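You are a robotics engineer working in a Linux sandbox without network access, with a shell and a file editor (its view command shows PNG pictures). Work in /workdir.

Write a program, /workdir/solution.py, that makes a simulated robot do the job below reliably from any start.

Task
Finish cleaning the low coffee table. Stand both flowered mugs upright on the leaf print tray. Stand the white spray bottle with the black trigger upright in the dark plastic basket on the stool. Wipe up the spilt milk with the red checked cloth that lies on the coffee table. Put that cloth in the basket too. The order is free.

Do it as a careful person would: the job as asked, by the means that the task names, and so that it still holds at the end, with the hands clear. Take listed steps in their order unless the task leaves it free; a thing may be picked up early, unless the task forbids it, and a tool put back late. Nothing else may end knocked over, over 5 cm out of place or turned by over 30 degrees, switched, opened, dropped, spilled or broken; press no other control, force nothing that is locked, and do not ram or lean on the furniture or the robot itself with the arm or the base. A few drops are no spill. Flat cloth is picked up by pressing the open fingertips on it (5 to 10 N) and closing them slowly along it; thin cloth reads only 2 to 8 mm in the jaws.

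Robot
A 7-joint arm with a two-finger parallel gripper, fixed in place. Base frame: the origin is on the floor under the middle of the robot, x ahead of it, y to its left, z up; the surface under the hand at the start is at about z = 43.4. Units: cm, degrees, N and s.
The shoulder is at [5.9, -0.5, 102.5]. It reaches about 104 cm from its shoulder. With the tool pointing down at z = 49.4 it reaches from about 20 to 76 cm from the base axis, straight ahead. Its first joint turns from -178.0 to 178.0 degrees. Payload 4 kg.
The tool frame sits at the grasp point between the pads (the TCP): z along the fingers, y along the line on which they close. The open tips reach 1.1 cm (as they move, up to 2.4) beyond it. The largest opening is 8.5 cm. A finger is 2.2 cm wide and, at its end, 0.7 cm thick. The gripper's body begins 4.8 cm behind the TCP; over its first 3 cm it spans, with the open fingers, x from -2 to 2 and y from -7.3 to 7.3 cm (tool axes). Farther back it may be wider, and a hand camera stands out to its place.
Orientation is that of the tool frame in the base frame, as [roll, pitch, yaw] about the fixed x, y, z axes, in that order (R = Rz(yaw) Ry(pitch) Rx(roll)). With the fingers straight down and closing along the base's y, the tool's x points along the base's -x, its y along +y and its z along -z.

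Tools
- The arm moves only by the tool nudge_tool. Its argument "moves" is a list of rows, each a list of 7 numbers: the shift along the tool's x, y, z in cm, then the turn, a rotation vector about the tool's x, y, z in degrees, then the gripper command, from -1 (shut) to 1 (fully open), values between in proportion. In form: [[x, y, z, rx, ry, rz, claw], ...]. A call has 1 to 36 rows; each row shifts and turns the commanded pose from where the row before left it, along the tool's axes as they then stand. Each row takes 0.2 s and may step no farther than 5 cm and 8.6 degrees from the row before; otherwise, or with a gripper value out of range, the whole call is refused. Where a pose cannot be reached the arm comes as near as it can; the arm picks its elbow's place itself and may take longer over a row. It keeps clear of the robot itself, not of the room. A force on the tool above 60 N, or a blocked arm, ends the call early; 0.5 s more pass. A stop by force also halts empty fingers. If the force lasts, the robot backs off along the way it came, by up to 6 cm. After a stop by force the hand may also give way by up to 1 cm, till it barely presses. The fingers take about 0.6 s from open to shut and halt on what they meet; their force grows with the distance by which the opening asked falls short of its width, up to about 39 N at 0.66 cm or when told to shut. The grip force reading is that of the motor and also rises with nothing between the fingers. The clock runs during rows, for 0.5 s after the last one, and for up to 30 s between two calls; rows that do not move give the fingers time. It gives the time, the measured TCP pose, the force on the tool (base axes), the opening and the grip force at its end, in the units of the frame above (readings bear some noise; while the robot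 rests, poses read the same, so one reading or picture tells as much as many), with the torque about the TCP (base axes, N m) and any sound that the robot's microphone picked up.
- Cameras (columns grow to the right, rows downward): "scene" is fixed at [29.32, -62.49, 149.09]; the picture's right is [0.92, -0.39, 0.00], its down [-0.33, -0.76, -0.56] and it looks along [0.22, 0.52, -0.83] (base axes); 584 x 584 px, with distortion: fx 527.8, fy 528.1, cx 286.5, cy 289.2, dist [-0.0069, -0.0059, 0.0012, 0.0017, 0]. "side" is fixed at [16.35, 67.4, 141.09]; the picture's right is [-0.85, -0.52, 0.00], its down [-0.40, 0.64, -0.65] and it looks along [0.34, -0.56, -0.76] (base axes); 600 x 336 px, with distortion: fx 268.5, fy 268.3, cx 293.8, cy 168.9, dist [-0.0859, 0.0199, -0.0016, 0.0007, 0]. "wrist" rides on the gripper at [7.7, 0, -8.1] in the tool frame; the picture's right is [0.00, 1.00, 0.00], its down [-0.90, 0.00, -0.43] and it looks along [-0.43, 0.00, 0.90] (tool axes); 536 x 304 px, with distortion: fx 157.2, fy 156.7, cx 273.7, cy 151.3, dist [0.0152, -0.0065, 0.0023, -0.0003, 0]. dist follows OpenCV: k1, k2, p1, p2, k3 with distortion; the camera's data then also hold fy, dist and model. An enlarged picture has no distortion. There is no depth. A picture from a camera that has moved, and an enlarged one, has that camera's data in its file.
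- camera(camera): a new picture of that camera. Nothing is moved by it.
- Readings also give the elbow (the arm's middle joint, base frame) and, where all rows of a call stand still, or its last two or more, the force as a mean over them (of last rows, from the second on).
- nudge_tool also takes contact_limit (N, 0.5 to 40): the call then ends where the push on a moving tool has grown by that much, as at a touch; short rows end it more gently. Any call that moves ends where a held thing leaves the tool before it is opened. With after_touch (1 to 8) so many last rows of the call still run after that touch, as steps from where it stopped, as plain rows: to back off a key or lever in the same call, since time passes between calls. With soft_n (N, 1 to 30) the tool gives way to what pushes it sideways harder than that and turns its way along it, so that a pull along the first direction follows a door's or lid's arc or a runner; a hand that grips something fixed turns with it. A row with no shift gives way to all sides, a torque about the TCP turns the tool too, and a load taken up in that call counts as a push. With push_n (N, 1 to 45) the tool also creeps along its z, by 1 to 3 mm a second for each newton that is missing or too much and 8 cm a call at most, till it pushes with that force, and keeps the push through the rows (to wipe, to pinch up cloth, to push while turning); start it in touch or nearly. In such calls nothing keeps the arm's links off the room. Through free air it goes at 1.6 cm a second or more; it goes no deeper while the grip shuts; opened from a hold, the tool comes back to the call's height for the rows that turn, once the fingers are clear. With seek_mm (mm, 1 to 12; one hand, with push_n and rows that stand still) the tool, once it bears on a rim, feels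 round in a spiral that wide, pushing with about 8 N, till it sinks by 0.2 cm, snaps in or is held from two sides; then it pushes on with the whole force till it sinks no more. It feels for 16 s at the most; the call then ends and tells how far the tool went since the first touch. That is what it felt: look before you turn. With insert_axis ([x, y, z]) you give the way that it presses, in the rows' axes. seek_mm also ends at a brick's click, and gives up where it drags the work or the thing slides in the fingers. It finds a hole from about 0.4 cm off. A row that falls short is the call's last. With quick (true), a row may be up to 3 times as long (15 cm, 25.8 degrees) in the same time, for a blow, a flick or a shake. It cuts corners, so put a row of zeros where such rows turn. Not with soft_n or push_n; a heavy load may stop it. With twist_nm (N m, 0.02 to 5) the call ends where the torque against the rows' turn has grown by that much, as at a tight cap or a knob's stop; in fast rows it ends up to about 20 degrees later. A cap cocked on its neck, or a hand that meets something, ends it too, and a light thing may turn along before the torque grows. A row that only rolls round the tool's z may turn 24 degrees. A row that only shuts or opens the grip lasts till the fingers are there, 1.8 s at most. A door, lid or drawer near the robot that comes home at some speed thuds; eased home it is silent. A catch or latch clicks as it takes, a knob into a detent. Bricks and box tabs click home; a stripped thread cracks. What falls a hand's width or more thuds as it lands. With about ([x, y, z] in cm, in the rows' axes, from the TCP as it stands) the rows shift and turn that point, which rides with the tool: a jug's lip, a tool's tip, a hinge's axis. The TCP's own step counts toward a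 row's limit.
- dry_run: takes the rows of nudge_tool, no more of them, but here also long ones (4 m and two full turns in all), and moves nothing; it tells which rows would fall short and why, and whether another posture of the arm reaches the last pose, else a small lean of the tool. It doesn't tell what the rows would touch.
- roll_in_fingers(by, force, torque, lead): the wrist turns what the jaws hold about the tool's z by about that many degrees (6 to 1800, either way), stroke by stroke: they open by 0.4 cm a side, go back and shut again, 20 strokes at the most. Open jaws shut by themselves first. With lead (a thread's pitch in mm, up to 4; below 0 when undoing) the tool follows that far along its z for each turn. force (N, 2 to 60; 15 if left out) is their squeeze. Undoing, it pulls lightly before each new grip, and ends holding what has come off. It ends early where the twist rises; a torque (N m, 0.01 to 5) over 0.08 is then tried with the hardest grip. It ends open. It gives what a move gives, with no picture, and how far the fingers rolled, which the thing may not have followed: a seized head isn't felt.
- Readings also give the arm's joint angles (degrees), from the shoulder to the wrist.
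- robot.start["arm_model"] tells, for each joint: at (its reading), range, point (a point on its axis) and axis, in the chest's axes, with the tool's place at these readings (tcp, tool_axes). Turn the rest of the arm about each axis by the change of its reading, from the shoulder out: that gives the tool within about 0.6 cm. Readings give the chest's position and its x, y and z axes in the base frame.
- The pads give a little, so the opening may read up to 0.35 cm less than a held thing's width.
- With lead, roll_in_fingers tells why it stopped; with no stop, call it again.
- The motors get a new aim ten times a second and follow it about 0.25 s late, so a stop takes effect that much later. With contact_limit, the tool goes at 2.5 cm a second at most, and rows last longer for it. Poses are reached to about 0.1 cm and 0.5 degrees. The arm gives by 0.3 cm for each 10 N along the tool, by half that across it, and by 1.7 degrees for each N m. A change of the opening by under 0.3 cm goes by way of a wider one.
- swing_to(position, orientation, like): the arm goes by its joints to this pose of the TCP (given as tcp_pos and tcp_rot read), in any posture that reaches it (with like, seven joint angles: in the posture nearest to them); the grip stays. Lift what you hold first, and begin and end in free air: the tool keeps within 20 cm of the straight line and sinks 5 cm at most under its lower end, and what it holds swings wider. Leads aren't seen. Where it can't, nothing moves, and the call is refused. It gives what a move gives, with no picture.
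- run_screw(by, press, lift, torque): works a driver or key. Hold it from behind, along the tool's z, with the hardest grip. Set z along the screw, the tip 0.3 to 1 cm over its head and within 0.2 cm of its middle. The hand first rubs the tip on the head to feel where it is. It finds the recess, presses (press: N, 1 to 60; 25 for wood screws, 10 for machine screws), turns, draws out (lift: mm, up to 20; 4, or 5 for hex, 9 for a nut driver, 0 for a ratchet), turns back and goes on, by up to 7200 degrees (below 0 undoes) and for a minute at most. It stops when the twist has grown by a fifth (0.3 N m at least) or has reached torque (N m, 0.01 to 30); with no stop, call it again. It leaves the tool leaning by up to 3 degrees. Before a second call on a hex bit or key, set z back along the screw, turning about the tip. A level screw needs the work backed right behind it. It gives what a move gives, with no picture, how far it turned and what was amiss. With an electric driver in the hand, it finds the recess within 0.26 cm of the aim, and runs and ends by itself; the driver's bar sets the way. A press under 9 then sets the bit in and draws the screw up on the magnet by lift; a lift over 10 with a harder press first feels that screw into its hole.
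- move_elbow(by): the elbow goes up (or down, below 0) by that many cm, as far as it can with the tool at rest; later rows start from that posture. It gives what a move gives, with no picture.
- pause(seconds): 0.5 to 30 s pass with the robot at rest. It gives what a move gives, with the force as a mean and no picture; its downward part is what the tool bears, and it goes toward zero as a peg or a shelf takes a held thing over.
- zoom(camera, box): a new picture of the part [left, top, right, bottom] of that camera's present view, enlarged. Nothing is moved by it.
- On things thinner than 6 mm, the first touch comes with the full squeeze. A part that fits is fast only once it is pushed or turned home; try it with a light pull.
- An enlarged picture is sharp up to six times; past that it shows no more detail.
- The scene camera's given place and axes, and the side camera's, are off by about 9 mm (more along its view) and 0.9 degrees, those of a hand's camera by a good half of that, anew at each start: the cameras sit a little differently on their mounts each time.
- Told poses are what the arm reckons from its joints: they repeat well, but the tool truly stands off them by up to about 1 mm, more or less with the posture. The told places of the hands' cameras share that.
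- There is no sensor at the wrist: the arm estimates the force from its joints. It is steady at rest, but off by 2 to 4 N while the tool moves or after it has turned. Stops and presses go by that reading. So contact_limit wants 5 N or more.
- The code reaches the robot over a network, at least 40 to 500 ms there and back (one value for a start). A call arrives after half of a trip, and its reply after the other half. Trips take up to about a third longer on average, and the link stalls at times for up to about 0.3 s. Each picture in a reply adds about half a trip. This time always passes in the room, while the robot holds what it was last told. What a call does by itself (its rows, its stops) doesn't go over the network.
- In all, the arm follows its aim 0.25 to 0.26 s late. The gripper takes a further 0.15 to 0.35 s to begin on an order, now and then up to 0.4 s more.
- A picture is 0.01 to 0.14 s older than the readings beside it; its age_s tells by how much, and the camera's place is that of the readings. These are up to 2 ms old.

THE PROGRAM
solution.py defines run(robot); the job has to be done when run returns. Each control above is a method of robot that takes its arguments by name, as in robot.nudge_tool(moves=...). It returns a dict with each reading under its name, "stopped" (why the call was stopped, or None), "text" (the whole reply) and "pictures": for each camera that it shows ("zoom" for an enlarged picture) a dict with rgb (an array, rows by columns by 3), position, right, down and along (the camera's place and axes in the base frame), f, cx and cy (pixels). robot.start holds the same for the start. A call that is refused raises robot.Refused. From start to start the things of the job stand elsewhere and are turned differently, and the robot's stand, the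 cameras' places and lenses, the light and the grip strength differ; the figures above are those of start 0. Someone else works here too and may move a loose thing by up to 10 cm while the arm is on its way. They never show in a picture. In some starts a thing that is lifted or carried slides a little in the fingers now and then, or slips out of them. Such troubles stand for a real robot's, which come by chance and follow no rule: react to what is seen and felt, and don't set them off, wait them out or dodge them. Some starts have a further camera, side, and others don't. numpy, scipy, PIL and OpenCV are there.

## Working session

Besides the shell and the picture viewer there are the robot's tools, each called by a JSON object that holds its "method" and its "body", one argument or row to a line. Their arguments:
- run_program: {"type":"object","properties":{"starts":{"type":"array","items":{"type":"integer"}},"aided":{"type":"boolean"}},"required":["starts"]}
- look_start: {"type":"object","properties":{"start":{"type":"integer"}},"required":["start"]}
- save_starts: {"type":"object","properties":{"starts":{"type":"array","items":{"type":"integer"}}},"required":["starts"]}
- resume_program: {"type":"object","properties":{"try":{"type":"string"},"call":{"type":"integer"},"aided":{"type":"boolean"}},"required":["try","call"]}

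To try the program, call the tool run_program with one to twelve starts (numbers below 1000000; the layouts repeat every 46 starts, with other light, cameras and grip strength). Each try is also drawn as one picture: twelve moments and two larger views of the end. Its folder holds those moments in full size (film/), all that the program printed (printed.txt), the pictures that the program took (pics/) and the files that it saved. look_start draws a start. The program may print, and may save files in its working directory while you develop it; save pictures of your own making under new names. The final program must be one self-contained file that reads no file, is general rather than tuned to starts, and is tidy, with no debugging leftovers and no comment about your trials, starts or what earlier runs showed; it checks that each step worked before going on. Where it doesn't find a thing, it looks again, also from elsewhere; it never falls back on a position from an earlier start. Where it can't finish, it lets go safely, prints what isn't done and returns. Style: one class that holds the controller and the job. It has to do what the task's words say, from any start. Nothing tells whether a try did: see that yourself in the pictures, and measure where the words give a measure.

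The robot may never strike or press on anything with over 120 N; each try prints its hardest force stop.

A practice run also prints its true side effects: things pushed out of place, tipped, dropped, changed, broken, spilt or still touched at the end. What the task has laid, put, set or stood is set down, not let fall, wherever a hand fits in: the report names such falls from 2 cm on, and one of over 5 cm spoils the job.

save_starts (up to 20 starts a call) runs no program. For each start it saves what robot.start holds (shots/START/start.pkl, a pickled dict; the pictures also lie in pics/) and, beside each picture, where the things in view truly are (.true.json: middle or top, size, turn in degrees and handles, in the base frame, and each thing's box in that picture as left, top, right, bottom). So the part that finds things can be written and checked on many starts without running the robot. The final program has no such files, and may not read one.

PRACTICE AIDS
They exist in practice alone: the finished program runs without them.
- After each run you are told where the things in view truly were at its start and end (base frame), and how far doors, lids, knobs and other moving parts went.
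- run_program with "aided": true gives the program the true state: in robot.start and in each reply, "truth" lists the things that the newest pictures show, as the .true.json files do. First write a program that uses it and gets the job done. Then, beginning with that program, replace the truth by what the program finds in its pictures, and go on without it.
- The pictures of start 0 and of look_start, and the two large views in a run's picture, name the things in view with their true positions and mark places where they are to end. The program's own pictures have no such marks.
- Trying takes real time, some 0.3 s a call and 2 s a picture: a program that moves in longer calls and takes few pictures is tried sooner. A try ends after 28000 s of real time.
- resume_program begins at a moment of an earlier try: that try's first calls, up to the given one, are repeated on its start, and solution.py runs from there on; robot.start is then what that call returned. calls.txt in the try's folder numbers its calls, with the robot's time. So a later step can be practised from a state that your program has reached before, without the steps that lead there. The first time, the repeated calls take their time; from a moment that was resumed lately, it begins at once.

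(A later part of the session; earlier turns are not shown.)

```bash
cd /workdir; ls; ls dev dev/src; wc -l dev/src/*.py
```

```text
dev
pics
runs
shots
solution.py
start0
dev:
a.png
b.png
base.py
bb.pkl
build.sh
common.py
err.pkl
gains.pkl
lg.py
lib.py
mkb.py
pv.py
rl.py
s0.png
s1.png
s2.png
s3.png
s4.png
s5.png
show.py
sol_019.py
src
t1.py
t2.py
t3.py
v1.py
v10.py
v11.py
v12.py
v13.py
v2.py
v3.py
v4.py
v5.py
v6.py
v7.py
v8.py
v9.py
w1.py
w2.py
zs.py
zz.py

dev/src:
aided.py
devlog.py
devrun.py
exp1.py
exp10.py
exp11.py
exp12.py
exp13.py
exp2.py
exp3.py
exp4.py
exp5.py
exp6.py
exp7.py
exp8.py
exp9.py
expbase.py
geom.py
job.py
vision.py
xb.py
  169 dev/src/aided.py
   34 dev/src/devlog.py
   64 dev/src/devrun.py
   27 dev/src/exp1.py
   25 dev/src/exp10.py
   21 dev/src/exp11.py
   17 dev/src/exp12.py
   36 dev/src/exp13.py
   40 dev/src/exp2.py
   28 dev/src/exp3.py
   23 dev/src/exp4.py
   17 dev/src/exp5.py
   27 dev/src/exp6.py
   17 dev/src/exp7.py
   30 dev/src/exp8.py
   17 dev/src/exp9.py
   17 dev/src/expbase.py
  239 dev/src/geom.py
  667 dev/src/job.py
  342 dev/src/vision.py
   33 dev/src/xb.py
 1890 total
```

```bash
cd /workdir/dev; cat src/geom.py
```

```text
"""Clear the coffee table: mugs onto the tray, spray bottle into the basket,
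milk wiped up with the cloth, cloth into the basket.

Lengths are in cm and angles in degrees, in the robot's base frame.
"""
import itertools
from contextlib import suppress
from types import SimpleNamespace

import cv2
import numpy as np
from scipy import ndimage
from scipy.optimize import least_squares
from scipy.spatial.transform import Rotation

# The things.
TABLE_Z = 43.4
FLOOR_COLOUR = np.array([162.0, 156.0, 131.0])
MUG_RADIUS, MUG_HEIGHT, HANDLE_REACH = 3.78, 8.5, 7.55
BOTTLE_RADIUS, BOTTLE_HEIGHT, HEAD_WIDTH = 4.4, 21.6, 1.9
TRAY_RIM_Z, TRAY_FLOOR_Z, TRAY_FLOOR = 45.0, 43.7, (13.5, 6.8)
BASKET_RIM_Z, BASKET_FLOOR_Z, BASKET_FLOOR, BASKET_LIP = 56.5, 45.3, (10.7, 7.3), 0.75

# Outlines from above. box: half length, half width and corner radius; rise: height over the
# thing's foot; contrast: paler (1) or darker (-1) than what is round it; step: grid of the
# search; filled: share of the inside that is white (if paler) or black (if darker).
SHAPES = {
    "tray": SimpleNamespace(box=(17.5, 10.0, 5.5), rise=1.6, contrast=1, step=0.7, filled=0.2),
    "basket": SimpleNamespace(box=(13.0, 9.6, 3.2), rise=11.2, contrast=-1, step=0.7, filled=0.6),
    "mug": SimpleNamespace(box=(MUG_RADIUS,) * 3, rise=MUG_HEIGHT, contrast=1, step=0.25),
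    "bottle": SimpleNamespace(box=(3.9,) * 3, rise=10.0, contrast=1, step=0.4),
    "stand": SimpleNamespace(box=(12.5, 17.5, 0.5), rise=74.5),
}

# Grasps. rise: height over the thing's foot; width: what the fingers then read; opening: how wide
# they come and go; bulk: radius of the view that the thing hides; and the turns of the thing
# against the hand's heading, the leans and the tilts that serve.
GRIPS = {
    "mug": SimpleNamespace(rise=5.7, width=7.3, opening=8.5, bulk=4.2, turns=(-50, -30, -15, 0, 15, 30, 50),
                           leans=range(0, 46, 5), tilts=(0,)),
    "bottle": SimpleNamespace(rise=20.4, width=2.1, opening=6.0, bulk=4.8, turns=(-40, -28, -15, 0, 15, 28, 40),
                              leans=range(0, 51, 10), tilts=range(-15, 16, 3)),
    "cloth": SimpleNamespace(rise=2.5, width=0.1, opening=3.0, bulk=6.0),
}
TRAIL_Z = 114.0
POUR_Z = 78.0

# The arm and the hand.
SHOULDER = np.array([6.0, 0.0, 102.5])
HAND_LENGTH = 31.0
WRIST_NEAR, WRIST_FAR = 26.0, 72.6
HAND_CAMERA = np.array([7.7, 0.0, -8.1])
FULL_OPENING = 8.5
STAND = SimpleNamespace(kind="stand", xy=np.array([4.2, 5.2]), yaw=0.0, z=0.0)
UP = np.array([0.0, 0.0, 1.0])


# ---------------------------------------------------------------- geometry

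def changed(record, **fields):
    return SimpleNamespace(**{**vars(record), **fields})


def wrap(angle):
    return (angle + 180.0) % 360.0 - 180.0


def unit(angle):
    """Level unit vector(s) of a direction."""
    angle = np.radians(angle)
    return np.stack([np.cos(angle), np.sin(angle)], -1)


def bearing(vector):
    return float(np.degrees(np.arctan2(vector[1], vector[0])))


def norm(vectors):
    return np.linalg.norm(vectors, axis=-1)


def turned(points, angle):
    """Level points turned about the origin."""
    cos, sin = unit(angle)
    return np.asarray(points, float) @ np.array([[cos, sin], [-sin, cos]])


def at_height(points, z):
    points = np.asarray(points, float)[..., :2]
    return np.concatenate([points, np.broadcast_to(z, points.shape[:-1])[..., None]], -1)


def inset(points, thing, half):
    """How far points lie inside a rectangle of these half sizes round a thing."""
    return (np.asarray(half[:2]) - abs(turned(np.asarray(points)[..., :2] - thing.xy, -thing.yaw))).min(-1)


def polar(point):
    """Distance and bearing of a point as seen from the shoulder."""
    offset = np.asarray(point)[:2] - SHOULDER[:2]
    return float(norm(offset)), bearing(offset)


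def from_polar(distance, angle):
    return SHOULDER[:2] + distance * unit(angle)


def pose(point, heading, lean=0.0, tilt=0.0):
    """A hand pose. The camera side faces `heading`; from straight down, the
    fingers swing that way by `lean` and sideways by `tilt`."""
    return np.array([*point, heading, lean, tilt], float)


def axes(hand):
    """Rotation matrix of a hand pose."""
    heading, lean, tilt = hand[3:]
    return Rotation.from_euler("ZXY", [heading, 180.0 + tilt, lean], degrees=True).as_matrix()


def pose_of(point, matrix):
    heading, tilt, lean = Rotation.from_matrix(matrix * [1, -1, -1]).as_euler("ZXY", degrees=True)
    return pose(point, heading, -lean, tilt)


def raised(hand, z):
    return np.r_[hand[:2], z, hand[3:]]


def wrist_of(hand):
    return hand[:3] - HAND_LENGTH * axes(hand)[:, 2]


def twist(hand):
    """Heading of the hand against the direction in which the arm stretches."""
    return wrap(hand[3] - polar(hand)[1])


def strain(hand):
    """How awkward a pose is for the arm; infinite when out of reach."""
    wrist = wrist_of(hand)
    stretch = norm(wrist - SHOULDER)
    if not WRIST_NEAR < stretch < WRIST_FAR or polar(wrist)[0] < 22 or abs(twist(hand)) > 125:
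        return np.inf
    return (twist(hand) / 70) ** 2 + 0.4 * max(0.0, stretch - 70) + 0.4 * max(0.0, 30 - stretch)


def within_reach(hand):
    """The pose, shifted along the arm if the wrist could not get there."""
    hand = hand.copy()
    offset = wrist_of(hand) - SHOULDER
    stretch = np.clip(norm(offset), WRIST_NEAR, WRIST_FAR)
    level = np.sqrt(max(stretch ** 2 - offset[2] ** 2, 1.0))
    hand[:2] += offset[:2] * (level / norm(offset[:2]) - 1)
    return hand


def arc(start, end):
    """Poses along a way that bends round the robot."""
    first, last = (np.array([*polar(h), h[2], twist(h), h[4], h[5]]) for h in (start, end))
    steps = np.linspace(first, last, 25)[1:-1]
    wide = np.minimum(*(end[0] + 0.5 * abs(steps[:, 1] - end[1]) for end in (first, last)))
    steps[:, 0] = np.maximum(steps[:, 0], np.minimum(wide, 38.0))
    way = [within_reach(pose([*from_polar(distance, angle), z], angle + turn, lean, tilt))
           for distance, angle, z, turn, lean, tilt in steps]
    return [start, *way, end]


def timed(way, speed):
    """A way as poses 0.2 s apart; a fast one starts and ends softly."""
    way = np.array(way)
    way[:, 3] = np.unwrap(way[:, 3], period=360)
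    legs = np.diff(way, axis=0)
    run = np.r_[0, np.cumsum(np.maximum(norm(legs[:, :3]) / speed, norm(legs[:, 3:]) / 36) / 0.2 + 1e-9)]
    steps = np.convolve(np.ones(int(np.ceil(run[-1]))), np.ones(1 if speed < 5 else 3))
    marks = np.r_[0, np.cumsum(steps)] / steps.sum() * run[-1]
    return np.stack([np.interp(marks, run, column) for column in way.T], -1)


def hand_balls(opening):
    """Balls (x, y, z, radius) in the tool frame that cover the hand."""
    side = [(0, opening / 2 + 0.3, 0.5, 1.1), (0, opening / 2 + 0.6, -1.5, 1.3),
            (0, opening / 2 + 1.3, -3.5, 1.6), (0, 3.2 + opening / 4, -6.6, 2.1),
            (0, 4.0, -9.0, 2.4), (5.5, 2.8, -16.0, 2.6)]
    middle = [(0, 0, -9.5, 4.0), (0, 0, -14, 4.6), (0, 0, -20, 4.8), (0, 0, -26, 4.8),
              (8.3, 0, -9.3, 3.2), (-5.5, 0, -13.0, 3.0)]
    return np.array(side + [(x, -y, z, r) for x, y, z, r in side] + middle)


def posts(thing):
    """Upright cylinders (x, y, radius, top) that cover a thing."""
    if thing.kind in ("tray", "basket", "stand"):
        shape = SHAPES[thing.kind]
        points, normals = rounded_box(*shape.box, 1.5)
        return [(*point, 0.6, thing.z + shape.rise) for point in thing.xy + turned(points - 0.4 * normals, thing.yaw)]
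    parts = {"mug": [(0, MUG_RADIUS, MUG_HEIGHT), (4.8, 0.9, 7.8), (6.7, 0.9, 7.6)],
             "bottle": [(0, BOTTLE_RADIUS, 12.5), (-2.2, 1.4, BOTTLE_HEIGHT), (0, 1.7, BOTTLE_HEIGHT),
                        (2.8, 1.3, BOTTLE_HEIGHT), (5.2, 1.3, BOTTLE_HEIGHT)]}[thing.kind]
    return [(*(thing.xy + out * unit(thing.yaw)), radius, thing.z + top) for out, radius, top in parts]


def clearance(hand, opening, obstacles):
    """Smallest gap between the hand and a list of posts."""
    if not len(obstacles):
        return np.inf
    balls, obstacles = hand_balls(opening), np.asarray(obstacles)
    centres = hand[:3] + balls[:, :3] @ axes(hand).T
    beside = norm(centres[:, None, :2] - obstacles[:, :2]) - obstacles[:, 2]
    above = centres[:, None, 2] - obstacles[:, 3]
    return float((np.hypot(beside.clip(0), above.clip(0)) - balls[:, 3:]).min())


def over_stand(hand):
    """Cost of a pose that is close over the robot's own stand."""
    return 3.0 * max(0.0, 9.0 + inset(hand, STAND, SHAPES["stand"].box))


def held_turn(thing, grasp):
    """Direction of a thing against the hand that holds it; the pads turn the bottle's head square."""
    turn = wrap(thing.yaw - grasp[3])
    return 180.0 * round(turn / 180) if thing.kind == "bottle" else turn


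def crowding(gap):
    """Cost of passing something with this gap."""
    return 2.0 * max(0.0, 2.0 - gap) ** 2 + (30.0 if gap < 0.3 else 0.0)


def rounded_box(half_length, half_width, corner, spacing):
    """Evenly spaced points and outward normals round a rounded rectangle."""
    angles = np.concatenate([np.linspace(q, q + 90, 16) for q in (0, 90, 180, 270)])
    signs = np.repeat([(1, 1), (-1, 1), (-1, -1), (1, -1)], 16, 0)
    normals = unit(angles)
    ring = np.hstack([signs * (half_length - corner, half_width - corner) + corner * normals, normals])
    ring = np.vstack([ring, ring[:1]])
    run = np.r_[0, np.cumsum(norm(np.diff(ring[:, :2], axis=0)))]
    marks = np.linspace(0, run[-1], int(run[-1] / spacing), endpoint=False)
    ring = np.stack([np.interp(marks, run, column) for column in ring.T], -1)
    return ring[:, :2], ring[:, 2:]
```

```bash
cd /workdir/dev; sed -n 1,420p src/job.py
```

```text
# ---------------------------------------------------------------- the robot at work

class TableCleaner:
    """Moves the arm, looks through the hand's camera and does the job.

    A step that doesn't work raises RuntimeError; `attempt` then frees the hand and tries again.
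    """

    def __init__(self, robot):
        self.robot = robot
        self.reading = robot.start
        self.aim = self.measured()
        self.opening = FULL_OPENING
        self.load = None
        self.gains, self.camera_shift = np.ones(3, np.float32), np.zeros(3)
        view = self.look()
        self.camera = changed(view, eye=(view.eye - self.aim[:3]) @ axes(self.aim), axes=axes(self.aim).T @ view.axes)
        self.table = self.tray = self.basket = self.bottle = self.cloth = self.spill = None
        self.mugs = []
        self.tie = None  # the side of the bottle, counted from its nozzle, on which the cloth is caught
        self.wiped = False

    # -- moving

    def measured(self):
        matrix = Rotation.from_euler("xyz", self.reading["tcp_rot"], degrees=True).as_matrix()
        return pose_of(self.reading["tcp_pos"], matrix)

    def rows(self, way):
        """The rows that lead from each pose to the next."""
        claw = 2 * self.opening / FULL_OPENING - 1
        return [np.r_[(end[:3] - start[:3]) @ axes(start),
                      Rotation.from_matrix(axes(start).T @ axes(end)).as_rotvec(degrees=True), claw].round(5).tolist()
                for start, end in zip(way, way[1:])]

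    def send(self, rows, **options):
        """Run rows until they end or are stopped."""
        for first in range(0, len(rows), 36):
            self.reading = self.robot.nudge_tool(moves=rows[first:first + 36], **options)
            if self.load and ("left the tool" in self.reading["text"]
                              or self.reading["gripper_width"] < GRIPS[self.load.thing.kind].width / 2):
                self.aim, thing = self.measured(), self.load.thing
                self.unload()
                raise RuntimeError(f"the {thing.kind} slipped out of the fingers")
            if self.reading["stopped"]:
                break

    def follow(self, way, speed, **options):
        """Move through poses at a speed in cm/s; tell whether the hand got to the last."""
        way = timed([self.aim, *way], speed)
        self.send(self.rows(way), **options)
        miss = self.measured() - way[-1]
        miss[3:] = wrap(miss[3:])
        arrived = not self.reading["stopped"] and norm(miss[:3]) < 1.5 and norm(miss[3:]) < 4
        self.aim = way[-1] + miss * (0.25 if arrived and "push_n" not in options else 1.0)
        return arrived

    def go(self, way, speed=12.0):
        if not self.follow(way, speed):
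            raise RuntimeError("the hand was held up on its way")

    def feel_way(self, goal):
        """Move slowly to a pose, stopping at a touch; tell whether the way was free."""
        return any(self.follow([goal], 2.5, contact_limit=12) for _ in range(2))

    def touch_down(self, z):
        """Lower the hand till it or its load bears on something, which is expected at height z."""
        goal = raised(self.aim, z - 1.5)
        if self.aim[2] > z + 3.6 and not self.feel_way(raised(goal, z + 3.5)):
            raise RuntimeError("something is in the way under the hand")
        for limit in (7, 9, 9, 9, 11):
            before = self.aim[2]
            if self.follow([goal], 1.3, contact_limit=limit):
                break
            if self.aim[2] < z + 0.4 or (limit > 7 and before - self.aim[2] < 0.3):
                return
        raise RuntimeError("nothing is felt under the hand")

    def can_follow(self, way):
        way = timed([self.aim, *way], 25.0)
        way = way[np.unique(np.linspace(0, len(way) - 1, 36).round().astype(int))]
        return "fall short" not in self.robot.dry_run(moves=self.rows(way))["text"]

    def standing(self):
        """The known things that stand in the hand's way."""
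        things = [*self.mugs, self.bottle, self.tray, self.basket]
        return [thing for thing in things if thing and not (self.load and thing is self.load.thing)]

    def obstacles(self, but=None):
        return np.array([post for thing in [STAND, *self.standing()] if thing is not but for post in posts(thing)])

    def clear_height(self, track):
        """The height at which the hand and its load pass over all that stands near a track."""
        tops = [top for thing in self.standing() for x, y, radius, top in posts(thing)
                if norm(np.asarray(track)[:, :2] - (x, y)).min() < radius + 16]
        return max([TRAY_RIM_Z, *tops]) + 4.0 + (self.load.hang if self.load else 2.0)

    def way_to(self, goal):
        z = self.clear_height(arc(self.aim, goal))
        return [*arc(*(within_reach(raised(end, max(z, end[2]))) for end in (self.aim, goal))), goal]

    def travel(self, goal):
        *over, goal = self.way_to(goal)
        speed = 15.0 if self.load else 24.0
        if over[-1][2] < goal[2] + 1:
            self.go([*over, goal], speed)
        else:
            self.go(over, speed)
            self.go([goal])

    def best_of(self, options, way):
        """Of (cost, pose) pairs, the cheapest pose whose way the arm can follow."""
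        joints = self.reading["joint angles"]
        if not self.load and (abs(joints[2]) > 60 or abs(joints[4]) > 90):
            self.swing_out()
        tried = []
        for cost, hand in sorted(options, key=lambda option: option[0]):
            if cost == np.inf or len(tried) == 25:
                break
            if all(norm(wrap(hand - other)) > 9 for other in tried):
                if self.can_follow(way(hand)):
                    return hand
                tried.append(hand)
        raise RuntimeError("the arm can't get there")

    def swing_out(self):
        """Take up the posture with the elbow up and the camera on the far side of the hand."""
        if self.aim[2] < 79:
            self.follow([within_reach(raised(self.aim, 80))], 15.0)
        angle = polar(self.aim)[1]
        hand = pose([*from_polar(55, angle), 92], angle, 15)
        self.reading = self.robot.swing_to(
            position=hand[:3].tolist(), like=[angle, 29, 0, 94, 0, 42, 0],
            orientation=Rotation.from_matrix(axes(hand)).as_euler("xyz", degrees=True).tolist())
        self.aim = self.measured() if self.reading["stopped"] else hand

    def grip(self, opening, steps=1, **options):
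        """Bring the fingers to an opening; gives the width at which they halt."""
        rows = []
        for self.opening in [*np.linspace(self.opening, opening, steps + 1)[1:], opening, opening]:
            rows += self.rows([self.aim, self.aim])
        self.send(rows, **options)
        return self.reading["gripper_width"]

    def unload(self):
        """Note that the load is now where the hand is."""
        thing = self.load.thing
        thing.xy, thing.z = self.aim[:2].copy(), self.ground(self.aim)
        thing.yaw = self.aim[3] + held_turn(thing, self.load.grasp)
        self.load = None

    def release(self):
        """Open the fingers and take the hand up and away."""
        opening = GRIPS[self.load.thing.kind].opening
        self.unload()
        self.opening = max(self.reading["gripper_width"] - 0.7, 0.0)
        self.grip(opening, 4)
        self.go([within_reach(raised(self.aim, self.aim[2] + 8))], 8.0)

    # -- looking

    def look(self, centre=None, radius=None):
        """A view from the hand, enlarged round a point if one is given."""
        hand, box = self.measured(), None
        if centre is not None:
            ring = at_height(centre[:2] + radius * unit(np.arange(0, 360, 30)), centre[2])
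            pixels = project(self.camera, (ring - hand[:3]) @ axes(hand)).clip(0, self.camera.free.shape[::-1])
            if 40 < np.ptp(pixels, axis=0).min() < 240:
                box = [*map(int, pixels.min(0)), *map(int, pixels.max(0))]
        reply = self.robot.zoom(camera="wrist", box=box) if box else self.robot.camera(camera="wrist")
        view = view_of(reply["pictures"]["zoom" if box else "wrist"], hand, self.reading["gripper_width"])
        view.colours *= self.gains
        view.eye += view.axes @ self.camera_shift
        if self.load:
            kind, foot = self.load.thing.kind, hand[2] - self.load.hang
            ring = hand[:2] + GRIPS[kind].bulk * unit(np.arange(0, 360, 20))
            top = hand[2] + {"mug": 3.0, "bottle": -8.0, "cloth": -3.0}[kind]
            hide(view, np.vstack([at_height(ring, foot), at_height(ring, top)]))
        return view

    def look_at(self, thing, margin):
        shape = SHAPES[thing.kind]
        return self.look(at_height(thing.xy, thing.z + shape.rise), shape.box[0] + margin)

    def hover(self, point, z):
        """Bring the camera to height z over a point, or short of it to look past a load."""
        distance, angle = polar(point)
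        options = []
        for heading in angle + np.arange(-100, 101, 20):
            for lean in [self.load.grasp[4]] if self.load else range(0, 41, 8):
                short = 34 * np.tan(np.radians(0.75 * lean + 4)) if self.load else 0.0
                for out in (0, 3, 6, 10, 15, -3, -6, -10, -15, -22, -30):
                    hand = pose([*(from_polar(distance + out, angle) - short * unit(heading)), z], heading, lean)
                    hand[:3] -= axes(hand) @ self.camera.eye
                    cost = abs(out) + 0.15 * abs(lean - 12) + 0.05 * abs(heading - angle)
                    options.append((cost + strain(hand) + over_stand(hand), hand))
        self.go_over(options)

    def go_over(self, options):
        """Go to the best of (cost, pose) pairs, or as much higher as the things round it call for."""
        self.go(self.way_to(self.best_of(options, lambda hand: self.way_to(hand)[:-1]))[:-1],
                15.0 if self.load else 24.0)

    def sweep(self, distance=55.0, turn=0.0):
        """Views of everything within reach, from stops along an arc."""
        self.swing_out()
        views = []
        for angle in np.linspace(-81, 81, 7) * (1 if self.aim[1] < 0 else -1):
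            self.travel(pose([*from_polar(distance, angle), 92], angle + turn, 15))
            views.append(self.look())
        return views

    def guesses(self, views, kind):
        """Where views of the whole place suggest things of a kind, the likeliest first."""
        if kind == "basket":
            found = candidates(views, kind, BASKET_FLOOR_Z, np.array([30.0, 0.0]), 90, 6)
            return [thing for thing in found if polar(thing.xy)[0] > 30 and thing.score > 0.25]
        found = candidates(views, kind, TABLE_Z, self.table.xy, 65, 6)
        return [thing for thing in found if inset(thing.xy, self.table, self.table.half) > 0 and thing.score > 0.25]

    def recognise(self, thing, view):
        """Bring what is known of a thing up to date from a view; tell whether the view shows it."""
        found = sightings([view], thing, 14.0)
        if thing.kind == "mug":
            others = [other for other in self.mugs if other is not thing]
            found = [mug for mug in found if all(norm(mug.xy - other.xy) > 4 for other in others)]
            found.sort(key=lambda mug: norm(mug.xy - thing.xy))
        if found and (not self.load or has_moved(found[0], thing)):
            vars(thing).update(vars(found[0]))
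        return bool(found)

    def inspect(self, thing, aside=(0.0, 0.0)):
        """Look at a thing from above; tell whether it is there."""
        for _ in range(3):
            over = thing.xy + aside
            if thing.kind in GRIPS:
                thing.z = self.ground(thing.xy)
            self.hover(over, 82.0 if thing.kind == "mug" else 90.0)
            if not self.recognise(thing, self.look_at(thing, 10)):
                return False
            if norm(thing.xy - over) < 4:
                break
            aside = (0.0, 0.0)
        return True

    def locate(self, thing):
        """Find a thing again: where it was, from the sides, and at last anywhere."""
        if any(self.inspect(thing, aside) for aside in ((0, 0), (0, 9), (0, -9))):
            return
        known = thing.xy
        for guess in [] if self.load else self.guesses(self.sweep(), thing.kind)[:3]:
            thing.xy, thing.yaw = guess.xy, guess.yaw
            if self.inspect(thing):
                return
        thing.xy = known
        raise RuntimeError(f"no upright {thing.kind} is in sight")

    def glance(self, thing):
        """The thing as it shows from where the hand is; None unless it is seen to be in its known place."""
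        seen = fitted(thing, [self.look_at(thing, 4)])
        return seen if seen.weaker_support > 0.4 and not has_moved(seen, thing) else None

    def calibrate(self, mug):
        """Measure where the camera sits by looking at a mug with the hand turned three ways."""
        views = []
        for turn in (-80, 0, 80):
            distance, angle = polar(mug.xy)
            hand = pose([*from_polar(np.clip(distance, 42, 68), angle), 82], angle + turn, 10)
            hand[:3] -= axes(hand) @ self.camera.eye
            self.follow(self.way_to(hand), 24.0)
            views.append(self.look_at(mug, 6))
        shift = camera_shift(views, mug)
        if shift is not None:
            self.camera_shift += shift
        return shift is not None

    def survey(self):
        """Find the table and all the things, looking again from elsewhere while one is missing."""
        for distance, turn in ((55, 0), (62, 45), (46, -45)):
            views = self.sweep(distance, turn)
            gains = colour_gains(views)
            self.gains, views = self.gains * gains, [changed(view, colours=view.colours * gains) for view in views]
            self.table = self.table or find_table(views)
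            if not self.table:
                continue
            mugs = self.guesses(views, "mug")
            if not self.camera_shift.any():
                any(self.calibrate(mug) for mug in 2 * sorted(mugs[:2], key=lambda mug: abs(polar(mug.xy)[0] - 55)))
            for mug in mugs:
                if len(self.mugs) < 2 and self.inspect(mug):
                    self.mugs.append(mug)
            for kind in ("tray", "bottle", "basket"):
                if not getattr(self, kind):
                    setattr(self, kind, next(filter(self.inspect, self.guesses(views, kind)[:3]), None))
            self.cloth = self.cloth or find_cloth(views, self.table.xy, 65)
            self.spill = self.spill or find_spill(views, self.table, self.standing())
            if len(self.standing()) == 5 and self.cloth and self.spill:
                self.locate_cloth()
                if self.touches_cloth(self.bottle):
                    self.tie = bearing(self.cloth.xy - self.bottle.xy) - self.bottle.yaw
                return
        raise RuntimeError("not all the things of the job are in sight")

    def locate_cloth(self):
        """Find the cloth on the table again: where it was, else anywhere."""
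        self.hover(self.cloth.xy, 90.0)
        found = find_cloth([self.look(at_height(self.cloth.xy, TABLE_Z), 27)], self.cloth.xy, 30)
        found = found or find_cloth(self.sweep(), self.table.xy, 80)
        if not found or inset(found.xy, self.table, self.table.half) < 0:
            raise RuntimeError("the cloth isn't on the table")
        vars(self.cloth).update(vars(found))

    def milk_left(self):
        """The milk that lies round the place of the spill, seen from two sides."""
        views = []
        centre, angle = self.spill.xy, polar(self.spill.xy)[1]
        for side in (-1, 1):
            options = []
            for turn, lean in itertools.product(range(20, 121, 10), (20, 28, 36)):
                hand = pose([*(centre - 19 * unit(angle + side * turn)), 76], angle + side * turn, lean)
                options.append((strain(hand) + over_stand(hand) + 0.02 * abs(turn - 40) + 0.05 * abs(lean - 28), hand))
            self.go_over(options)
            views.append(self.look(at_height(centre, TABLE_Z), 15))
        return find_milk(views, centre, 15, self.table, self.standing())

    # -- judging

    def ground(self, point):
        """Height of what a thing at this point stands on."""
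        for holder, z in ((self.basket, BASKET_FLOOR_Z), (self.tray, TRAY_FLOOR_Z)):
            if holder and inset(point, holder, SHAPES[holder.kind].box) > 0:
                return z
        return TABLE_Z

    def home(self, thing):
        return self.tray if thing.kind == "mug" else self.basket

    def is_home(self, thing):
        return inset(thing.xy, self.home(thing), TRAY_FLOOR if thing.kind == "mug" else BASKET_FLOOR) > 3.4

    def touches_cloth(self, thing):
        parts = posts(thing)[:1] if thing.kind == "bottle" else posts(thing)
        return any(norm(self.cloth.points - (x, y)).min() < radius + 0.8 for x, y, radius, _ in parts)

    def cloth_is_stowed(self):
        """Look whether the cloth lies in the basket, with none of it over the rim."""
        self.locate(self.basket)
        cloth = find_cloth([self.look_at(self.basket, 6)], self.basket.xy, 20, BASKET_RIM_Z, 10.0)
        return bool(cloth) and inset(cloth.points, self.basket, SHAPES["basket"].box).min() > 0.3

    # -- mugs and bottle

    def trail_of(self, thing):
        return self.tie if thing is self.bottle else None

    def carrying_height(self, thing):
        """Height of the hand from which it lowers a thing into its place."""
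        if self.trail_of(thing) is not None:
            return TRAIL_Z
        return (TRAY_FLOOR_Z + MUG_HEIGHT if thing.kind == "mug" else BASKET_RIM_Z) + GRIPS[thing.kind].rise + 4

    def places(self, thing, grasp):
        """(cost, pose) pairs for setting a thing down at home, with its handle or nozzle out of the way."""
        home, mug, trail = self.home(thing), thing.kind == "mug", self.trail_of(thing)
        obstacles, options = self.obstacles(but=thing), []
        for side in (home.yaw, home.yaw + 180):
            point = at_height(home.xy + (6.3 if mug else 5.0) * unit(side), self.ground(home.xy) + GRIPS[thing.kind].rise)
            if mug and any(norm(other.xy - point[:2]) < 9 for other in self.mugs if other is not thing):
                continue
            for heading in polar(point)[1] + np.arange(-120, 121, 10):
                hand = pose(point, heading, grasp[4])
                cost = strain(hand) + strain(raised(hand, self.carrying_height(thing)))
                if cost < np.inf:
                    facing = heading + held_turn(thing, grasp) - side
                    cost += 6 * max(0.0, -unit(facing)[0]) if trail is None else 20 * (1 + unit(facing + trail)[0])
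                    options.append((cost + crowding(clearance(hand, GRIPS[thing.kind].opening, obstacles)), hand))
        return options

    def grasps(self, thing):
        """(cost, pose) pairs for taking a mug round its wall or the bottle by its head."""
        grip, obstacles, options = GRIPS[thing.kind], self.obstacles(but=thing), []
        for lean, side in itertools.product(grip.leans, (0, 180)):
            found = []
            for turn, tilt in itertools.product(grip.turns, grip.tilts):
                hand = pose(at_height(thing.xy, thing.z + grip.rise), thing.yaw + side - turn, lean, tilt)
                cost = strain(hand) + 0.08 * lean + 0.5 * abs(tilt) + 4 * unit(turn)[1] ** 2
                if cost < np.inf:
                    gap = min(clearance(raised(hand, hand[2] + up), grip.opening, obstacles) for up in (0, 4, 8))
                    found.append((cost + crowding(gap), hand))
            for cost, hand in sorted(found, key=lambda option: option[0])[:3]:
                options.append((cost + min([np.inf, *(place[0] for place in self.places(thing, hand))]), hand))
        return options

    def pick_up(self, thing):
        """Take hold of a thing; gives up, with False, if it has been moved meanwhile."""
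        grip = GRIPS[thing.kind]
        self.opening = grip.opening
        grasp = self.best_of(self.grasps(thing), lambda hand: [*self.way_to(raised(hand, hand[2] + 7)), hand])
        self.travel(raised(grasp, grasp[2] + 7))
        seen = self.glance(thing)
        if not seen:
            return False
        if thing.kind == "mug":
            grasp[:2] = (seen.xy + thing.xy) / 2
        if not self.feel_way(grasp):
            raise RuntimeError(f"the fingers met something on their way round the {thing.kind}")
        self.grip(grip.width - 0.4, 6)
        if not -0.7 < self.grip(0.0) - grip.width < 1.2:
            raise RuntimeError(f"the {thing.kind} isn't between the fingers")
        self.load = SimpleNamespace(thing=thing, grasp=grasp, hang=grip.rise)
        return True

    def carry_home(self, places, z):
        """Take the load to height z over the best of the places that `places` gives, and give that
        place. If the tray or basket has been moved meanwhile, follow it."""
        home, confirmed = self.home(self.load.thing), False
        for _ in range(4):
            place = self.best_of(places(), lambda hand: [*self.way_to(within_reach(raised(hand, z))), hand])
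```

```bash
cd /workdir/dev; sed -n 420,667p src/job.py
```

```text
            place = self.best_of(places(), lambda hand: [*self.way_to(within_reach(raised(hand, z))), hand])
            self.travel(within_reach(raised(place, z)))
            if confirmed or self.glance(home):
                return place
            before = changed(home)
            self.locate(home)
            confirmed = not has_moved(home, before)
        raise RuntimeError(f"the {home.kind} doesn't keep still")

    def cloth_comes_along(self):
        """Move the lifted mug over the middle of the cloth, and tell whether that has drawn the cloth up."""
        self.go([within_reach(np.r_[self.cloth.xy, self.aim[2:]])], 8.0)
        return cloth_share(self.look(), at_height(self.cloth.points[self.cloth.depth > 1], TABLE_Z)) < 0.9

    def pouring_hands(self):
        """(cost, pose) pairs for holding a mug mouth downward over a free part of the table."""
        obstacles, options = self.obstacles(), []
        for point in cells_round(self.cloth.xy, 20, 4).reshape(-1, 2):
            room = min(inset(point, self.table, self.table.half), norm(point - self.spill.xy) - 4,
                       norm(obstacles[:, :2] - point).min() - 2)
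            for turn in (-145, -130, -115, -100, 100, 115, 130, 145):
                hand = pose([*point, POUR_Z], polar(point)[1] + turn, -self.POUR)
                wrist = wrist_of(hand)
                tall = obstacles[obstacles[:, 3] > wrist[2] - 8, :2]
                if norm(np.linspace(point, wrist[:2], 8)[:, None] - tall).min() > 14 and norm(wrist - SHOULDER) < 71:
                    options.append((max(0.0, 16 - room) + 0.3 * abs(polar(wrist)[0] - 54)
                                    + 0.05 * (norm(point - self.cloth.xy) - abs(turn)), hand))
        return options

    def roll_wrist(self, *stops):
        """Turn the last joint to these angles, one after the other."""
        angles, rows = [self.reading["joint angles"][6], *stops], []
        for turn in -np.diff(angles):
            steps = int(abs(turn) / 20) + 1
            rows += steps * [[0, 0, 0, 0, 0, turn / steps, -1]]
        self.send(rows)

    def shed_cloth(self):
        """Tip the held mug and roll it to and fro, so that the cloth caught on it works off over the rim."""
        lean = self.aim[4]

        def way(hand):
            return [*arc(raised(self.aim, POUR_Z), pose(hand[:3], hand[3])), hand]

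        self.go(way(self.best_of(self.pouring_hands(), way)), 12.0)
        rest = self.reading["joint angles"][6]
        under = np.array([self.aim[:3] + along * axes(self.aim)[:, 2] - down * UP
                          for along in range(-3, 8) for down in range(7, 15)])
        for _ in range(10):
            self.roll_wrist(*np.copysign(170, rest) * np.array([1, -1]), rest - np.copysign(80, rest))
            free = cloth_share(self.look(), under) < 0.05
            if free:
                break
        self.roll_wrist(rest)
        self.go([within_reach(pose(self.aim[:3], self.aim[3], lean))], 12.0)
        return free

    def set_down(self):
        """Carry a mug or the bottle home and stand it there."""
        thing, grasp = self.load.thing, self.load.grasp
        z = self.carrying_height(thing)
        self.go([raised(grasp, grasp[2] + 3), within_reach(raised(grasp, z))], 8.0)
        if thing.kind == "mug" and self.touches_cloth(thing) and self.cloth_comes_along():
            self.shed_cloth()
        if self.trail_of(thing) is not None:
            self.load.hang = z - BASKET_RIM_Z - 4
        place = self.carry_home(lambda: self.places(thing, grasp), z)
        if self.trail_of(thing) is not None:
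            inward = np.r_[unit(bearing(self.basket.xy - place[:2])), 0, 0, 0, 0]
            self.go([within_reach(raised(place + across * inward, place[2] + up))
                     for across, up in ((3, z - place[2]), (3, 30), (7, 18), (7, 12), (0, 7))], 8.0)
        self.touch_down(place[2])
        self.release()

    def put_away(self, thing):
        """Stand a mug on the tray or the bottle in the basket, and see that it stands there."""
        for _ in range(4):
            self.opening = FULL_OPENING
            self.locate(self.home(thing))
            for other in self.mugs:
                if other is not thing and norm(other.xy - thing.xy) < 25:
                    self.inspect(other)
            self.locate(thing)
            if self.is_home(thing):
                return
            if self.pick_up(thing):
                self.set_down()
        raise RuntimeError(f"the {thing.kind} doesn't stay where it is put")

    # -- cloth and milk

    def upright_hand(self, points, z, opening):
        """(cost, pose) pairs for a hand that is to work at all these points, posed at the first."""
        obstacles, options = self.obstacles(), []
        for turn, lean in itertools.product(range(-120, 121, 10), range(0, 45, 5)):
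            hands = [pose([*point, z], polar(points[0])[1] + turn, lean) for point in points]
            cost = max(map(strain, hands)) + 0.15 * lean
            if cost < np.inf:
                options.append((cost + crowding(min(clearance(hand, opening, obstacles) for hand in hands)), hands[0]))
        return options

    def pinch_cloth(self):
        """Pinch up the cloth at its middle or, if the bottle may hang on it, at the side towards the milk."""
        for _ in range(3):
            self.opening = FULL_OPENING
            self.locate_cloth()
            inner = self.cloth.points[self.cloth.depth > min(4.5, 0.7 * self.cloth.depth.max())]
            point = inner[norm(inner - (self.cloth if self.tie is None else self.spill).xy).argmin()]
            self.opening = 7.0
            grasp = self.best_of(self.upright_hand([point], TABLE_Z + 1.5, self.opening),
                                 lambda hand: [*self.way_to(raised(hand, 58)), hand])
            self.travel(raised(grasp, 58))
            if cloth_cells([self.look()], cells_round(point, 3.0, 0.3), TABLE_Z + 0.3).mean() > 0.5:
                break
        self.go([raised(grasp, grasp[2] + 3.5)], 10.0)
        self.touch_down(grasp[2])
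        width = self.grip(0.0, 14, push_n=8)
        self.aim = self.measured()
        if width < GRIPS["cloth"].width:
            raise RuntimeError("the fingers didn't catch the cloth")
        hang = max(norm(self.cloth.points - point).max(), 18.0)
        self.load = SimpleNamespace(thing=self.cloth, grasp=self.aim, hang=hang)

    def wipe(self, milk):
        """Rub the cloth over the milk in a spiral, out and back in."""
        centre, radius = cv2.minEnclosingCircle(np.float32(milk.points))
        radius = np.clip(radius, 3.0, 9.0)
        angles = np.arange(0, 360 * (radius / 1.7 + 2.5), 15.0)
        spread = np.minimum(1.7 * angles, 3.4 * (angles[-1] - angles)).clip(0, 360 * radius) / 360
        track = turned(centre + spread[:, None] * unit(angles) - self.table.xy, -self.table.yaw)
        track = self.table.xy + turned(track.clip(3.5 - self.table.half, self.table.half - 3.5), self.table.yaw)
        options = self.upright_hand(track[::7], TABLE_Z + GRIPS["cloth"].rise, 0.5)
        if self.tie is None:
            hand = self.best_of(options, self.way_to)
            self.travel(raised(hand, hand[2] + self.load.hang))
        else:
            hand = self.best_of(options, lambda hand: arc(self.aim, hand))
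            self.go(arc(raised(self.aim, 51), raised(hand, 51)), 6.0)
        self.go([raised(hand, hand[2] + 3.5)], 10.0)
        self.touch_down(hand[2] + 0.4)
        self.follow([np.r_[point, self.aim[2], hand[3:]] for point in track], 7.0, push_n=6)
        if self.reading["stopped"]:
            raise RuntimeError("the cloth was held up on the table")
        self.wiped = True

    def lay_aside(self):
        """Lay the cloth down beside the wiped place, and see whether it has drawn the bottle along."""
        pull = bearing(self.spill.xy - self.bottle.xy)
        spots = [self.spill.xy + 14 * unit(pull + turn) for turn in (-100, 100)]
        spot = max(spots, key=lambda point: inset(point, self.table, self.table.half))
        end = within_reach(np.r_[spot, 50.0, self.aim[3:]])
        self.go([raised(self.aim, 50), end], 6.0)
        self.release()
        stood, self.opening = self.bottle.xy, FULL_OPENING
        self.bottle.xy = stood + 8 * unit(pull)
        self.locate(self.bottle)
        caught = norm(self.bottle.xy - self.spill.xy) < 27
        self.tie = bearing(spot - self.bottle.xy) - self.bottle.yaw if caught else None

    def wipe_up(self):
        """Wipe till no milk is left."""
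        for _ in range(4):
            milk = self.milk_left()
            if milk.area < 0.6:
                if self.wiped:
                    return
                self.spill = find_spill(self.sweep(), self.table, self.standing()) or self.spill
                continue
            if not self.load:
                self.pinch_cloth()
            self.wipe(milk)
            if self.tie is not None:
                self.lay_aside()
        raise RuntimeError("milk is still on the table" if self.wiped else "the milk isn't in sight")

    def cloth_places(self):
        """(cost, pose) pairs for laying the cloth in the half of the basket that the bottle leaves free."""
        along = unit(self.basket.yaw)
        point = self.basket.xy - 4.8 * np.sign((self.bottle.xy - self.basket.xy) @ along) * along
        return [(cost + 5 * abs(unit(hand[3]) @ along), hand)
                for cost, hand in self.upright_hand([point], BASKET_FLOOR_Z + 7, GRIPS["cloth"].opening)]

    def stow_cloth(self):
        """Lay the cloth in the basket, and see that all of it is inside."""
        for _ in range(3):
            if not self.load:
                self.opening = FULL_OPENING
                if self.cloth_is_stowed():
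                    return
                if self.tie is not None and not self.is_home(self.bottle):
                    break
                self.tie = None
                self.pinch_cloth()
            place = self.carry_home(self.cloth_places, BASKET_RIM_Z + self.load.hang + 4)
            self.go([raised(place, self.aim[2] - 5), raised(place, place[2] + 5)], 8.0)
            self.feel_way(place)
            self.release()
        raise RuntimeError("the cloth doesn't lie in the basket")

    # -- the job

    def let_go(self):
        """Free the hand: put back what it holds, and take it up."""
        self.aim = self.measured()
        if self.load:
            grasp = self.load.grasp
            with suppress(RuntimeError, self.robot.Refused):
                if self.load.thing is not self.cloth or self.tie is None:
                    self.follow(self.way_to(raised(grasp, grasp[2] + 3.5)), 12.0)
                    self.touch_down(grasp[2])
        with suppress(RuntimeError, self.robot.Refused):
            if self.load:
                self.release()
            self.grip(min(max(self.opening, self.reading["gripper_width"] + 3), FULL_OPENING), 3)
            self.follow([within_reach(raised(self.aim, max(self.aim[2], 74)))], 10.0)

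    def attempt(self, name, step, *arguments):
        """Do a step, several times over if need be; tell whether it is done."""
        for _ in range(5):
            try:
                step(*arguments)
                return True
            except (RuntimeError, self.robot.Refused) as trouble:
                print(f"{name}: {trouble}")
                self.let_go()
        return False

    def steps(self):
        """The parts of the job in order. A bottle that has caught the cloth waits till the milk is gone."""
        bottle = [("bottle into the basket", self.put_away, self.bottle)]
        mugs = [("mug onto the tray", self.put_away, mug) for mug in sorted(self.mugs, key=self.touches_cloth)]
        milk = [("milk wiped up", self.wipe_up)]
        cloth = [("cloth into the basket", self.stow_cloth)]
        return (bottle + mugs + milk if self.tie is None else mugs + milk + bottle) + cloth

    def work(self):
        if not self.attempt("looking round", self.survey):
            print("Not done: the whole job")
            return
        steps = self.steps()
        results = [self.attempt(*step) for step in steps]
        for done, (name, step, *things) in zip(results, steps):
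            if not done or (things and not self.attempt(name, step, *things)):
                print(f"Not done: {name}")


def run(robot):
    TableCleaner(robot).work()
```

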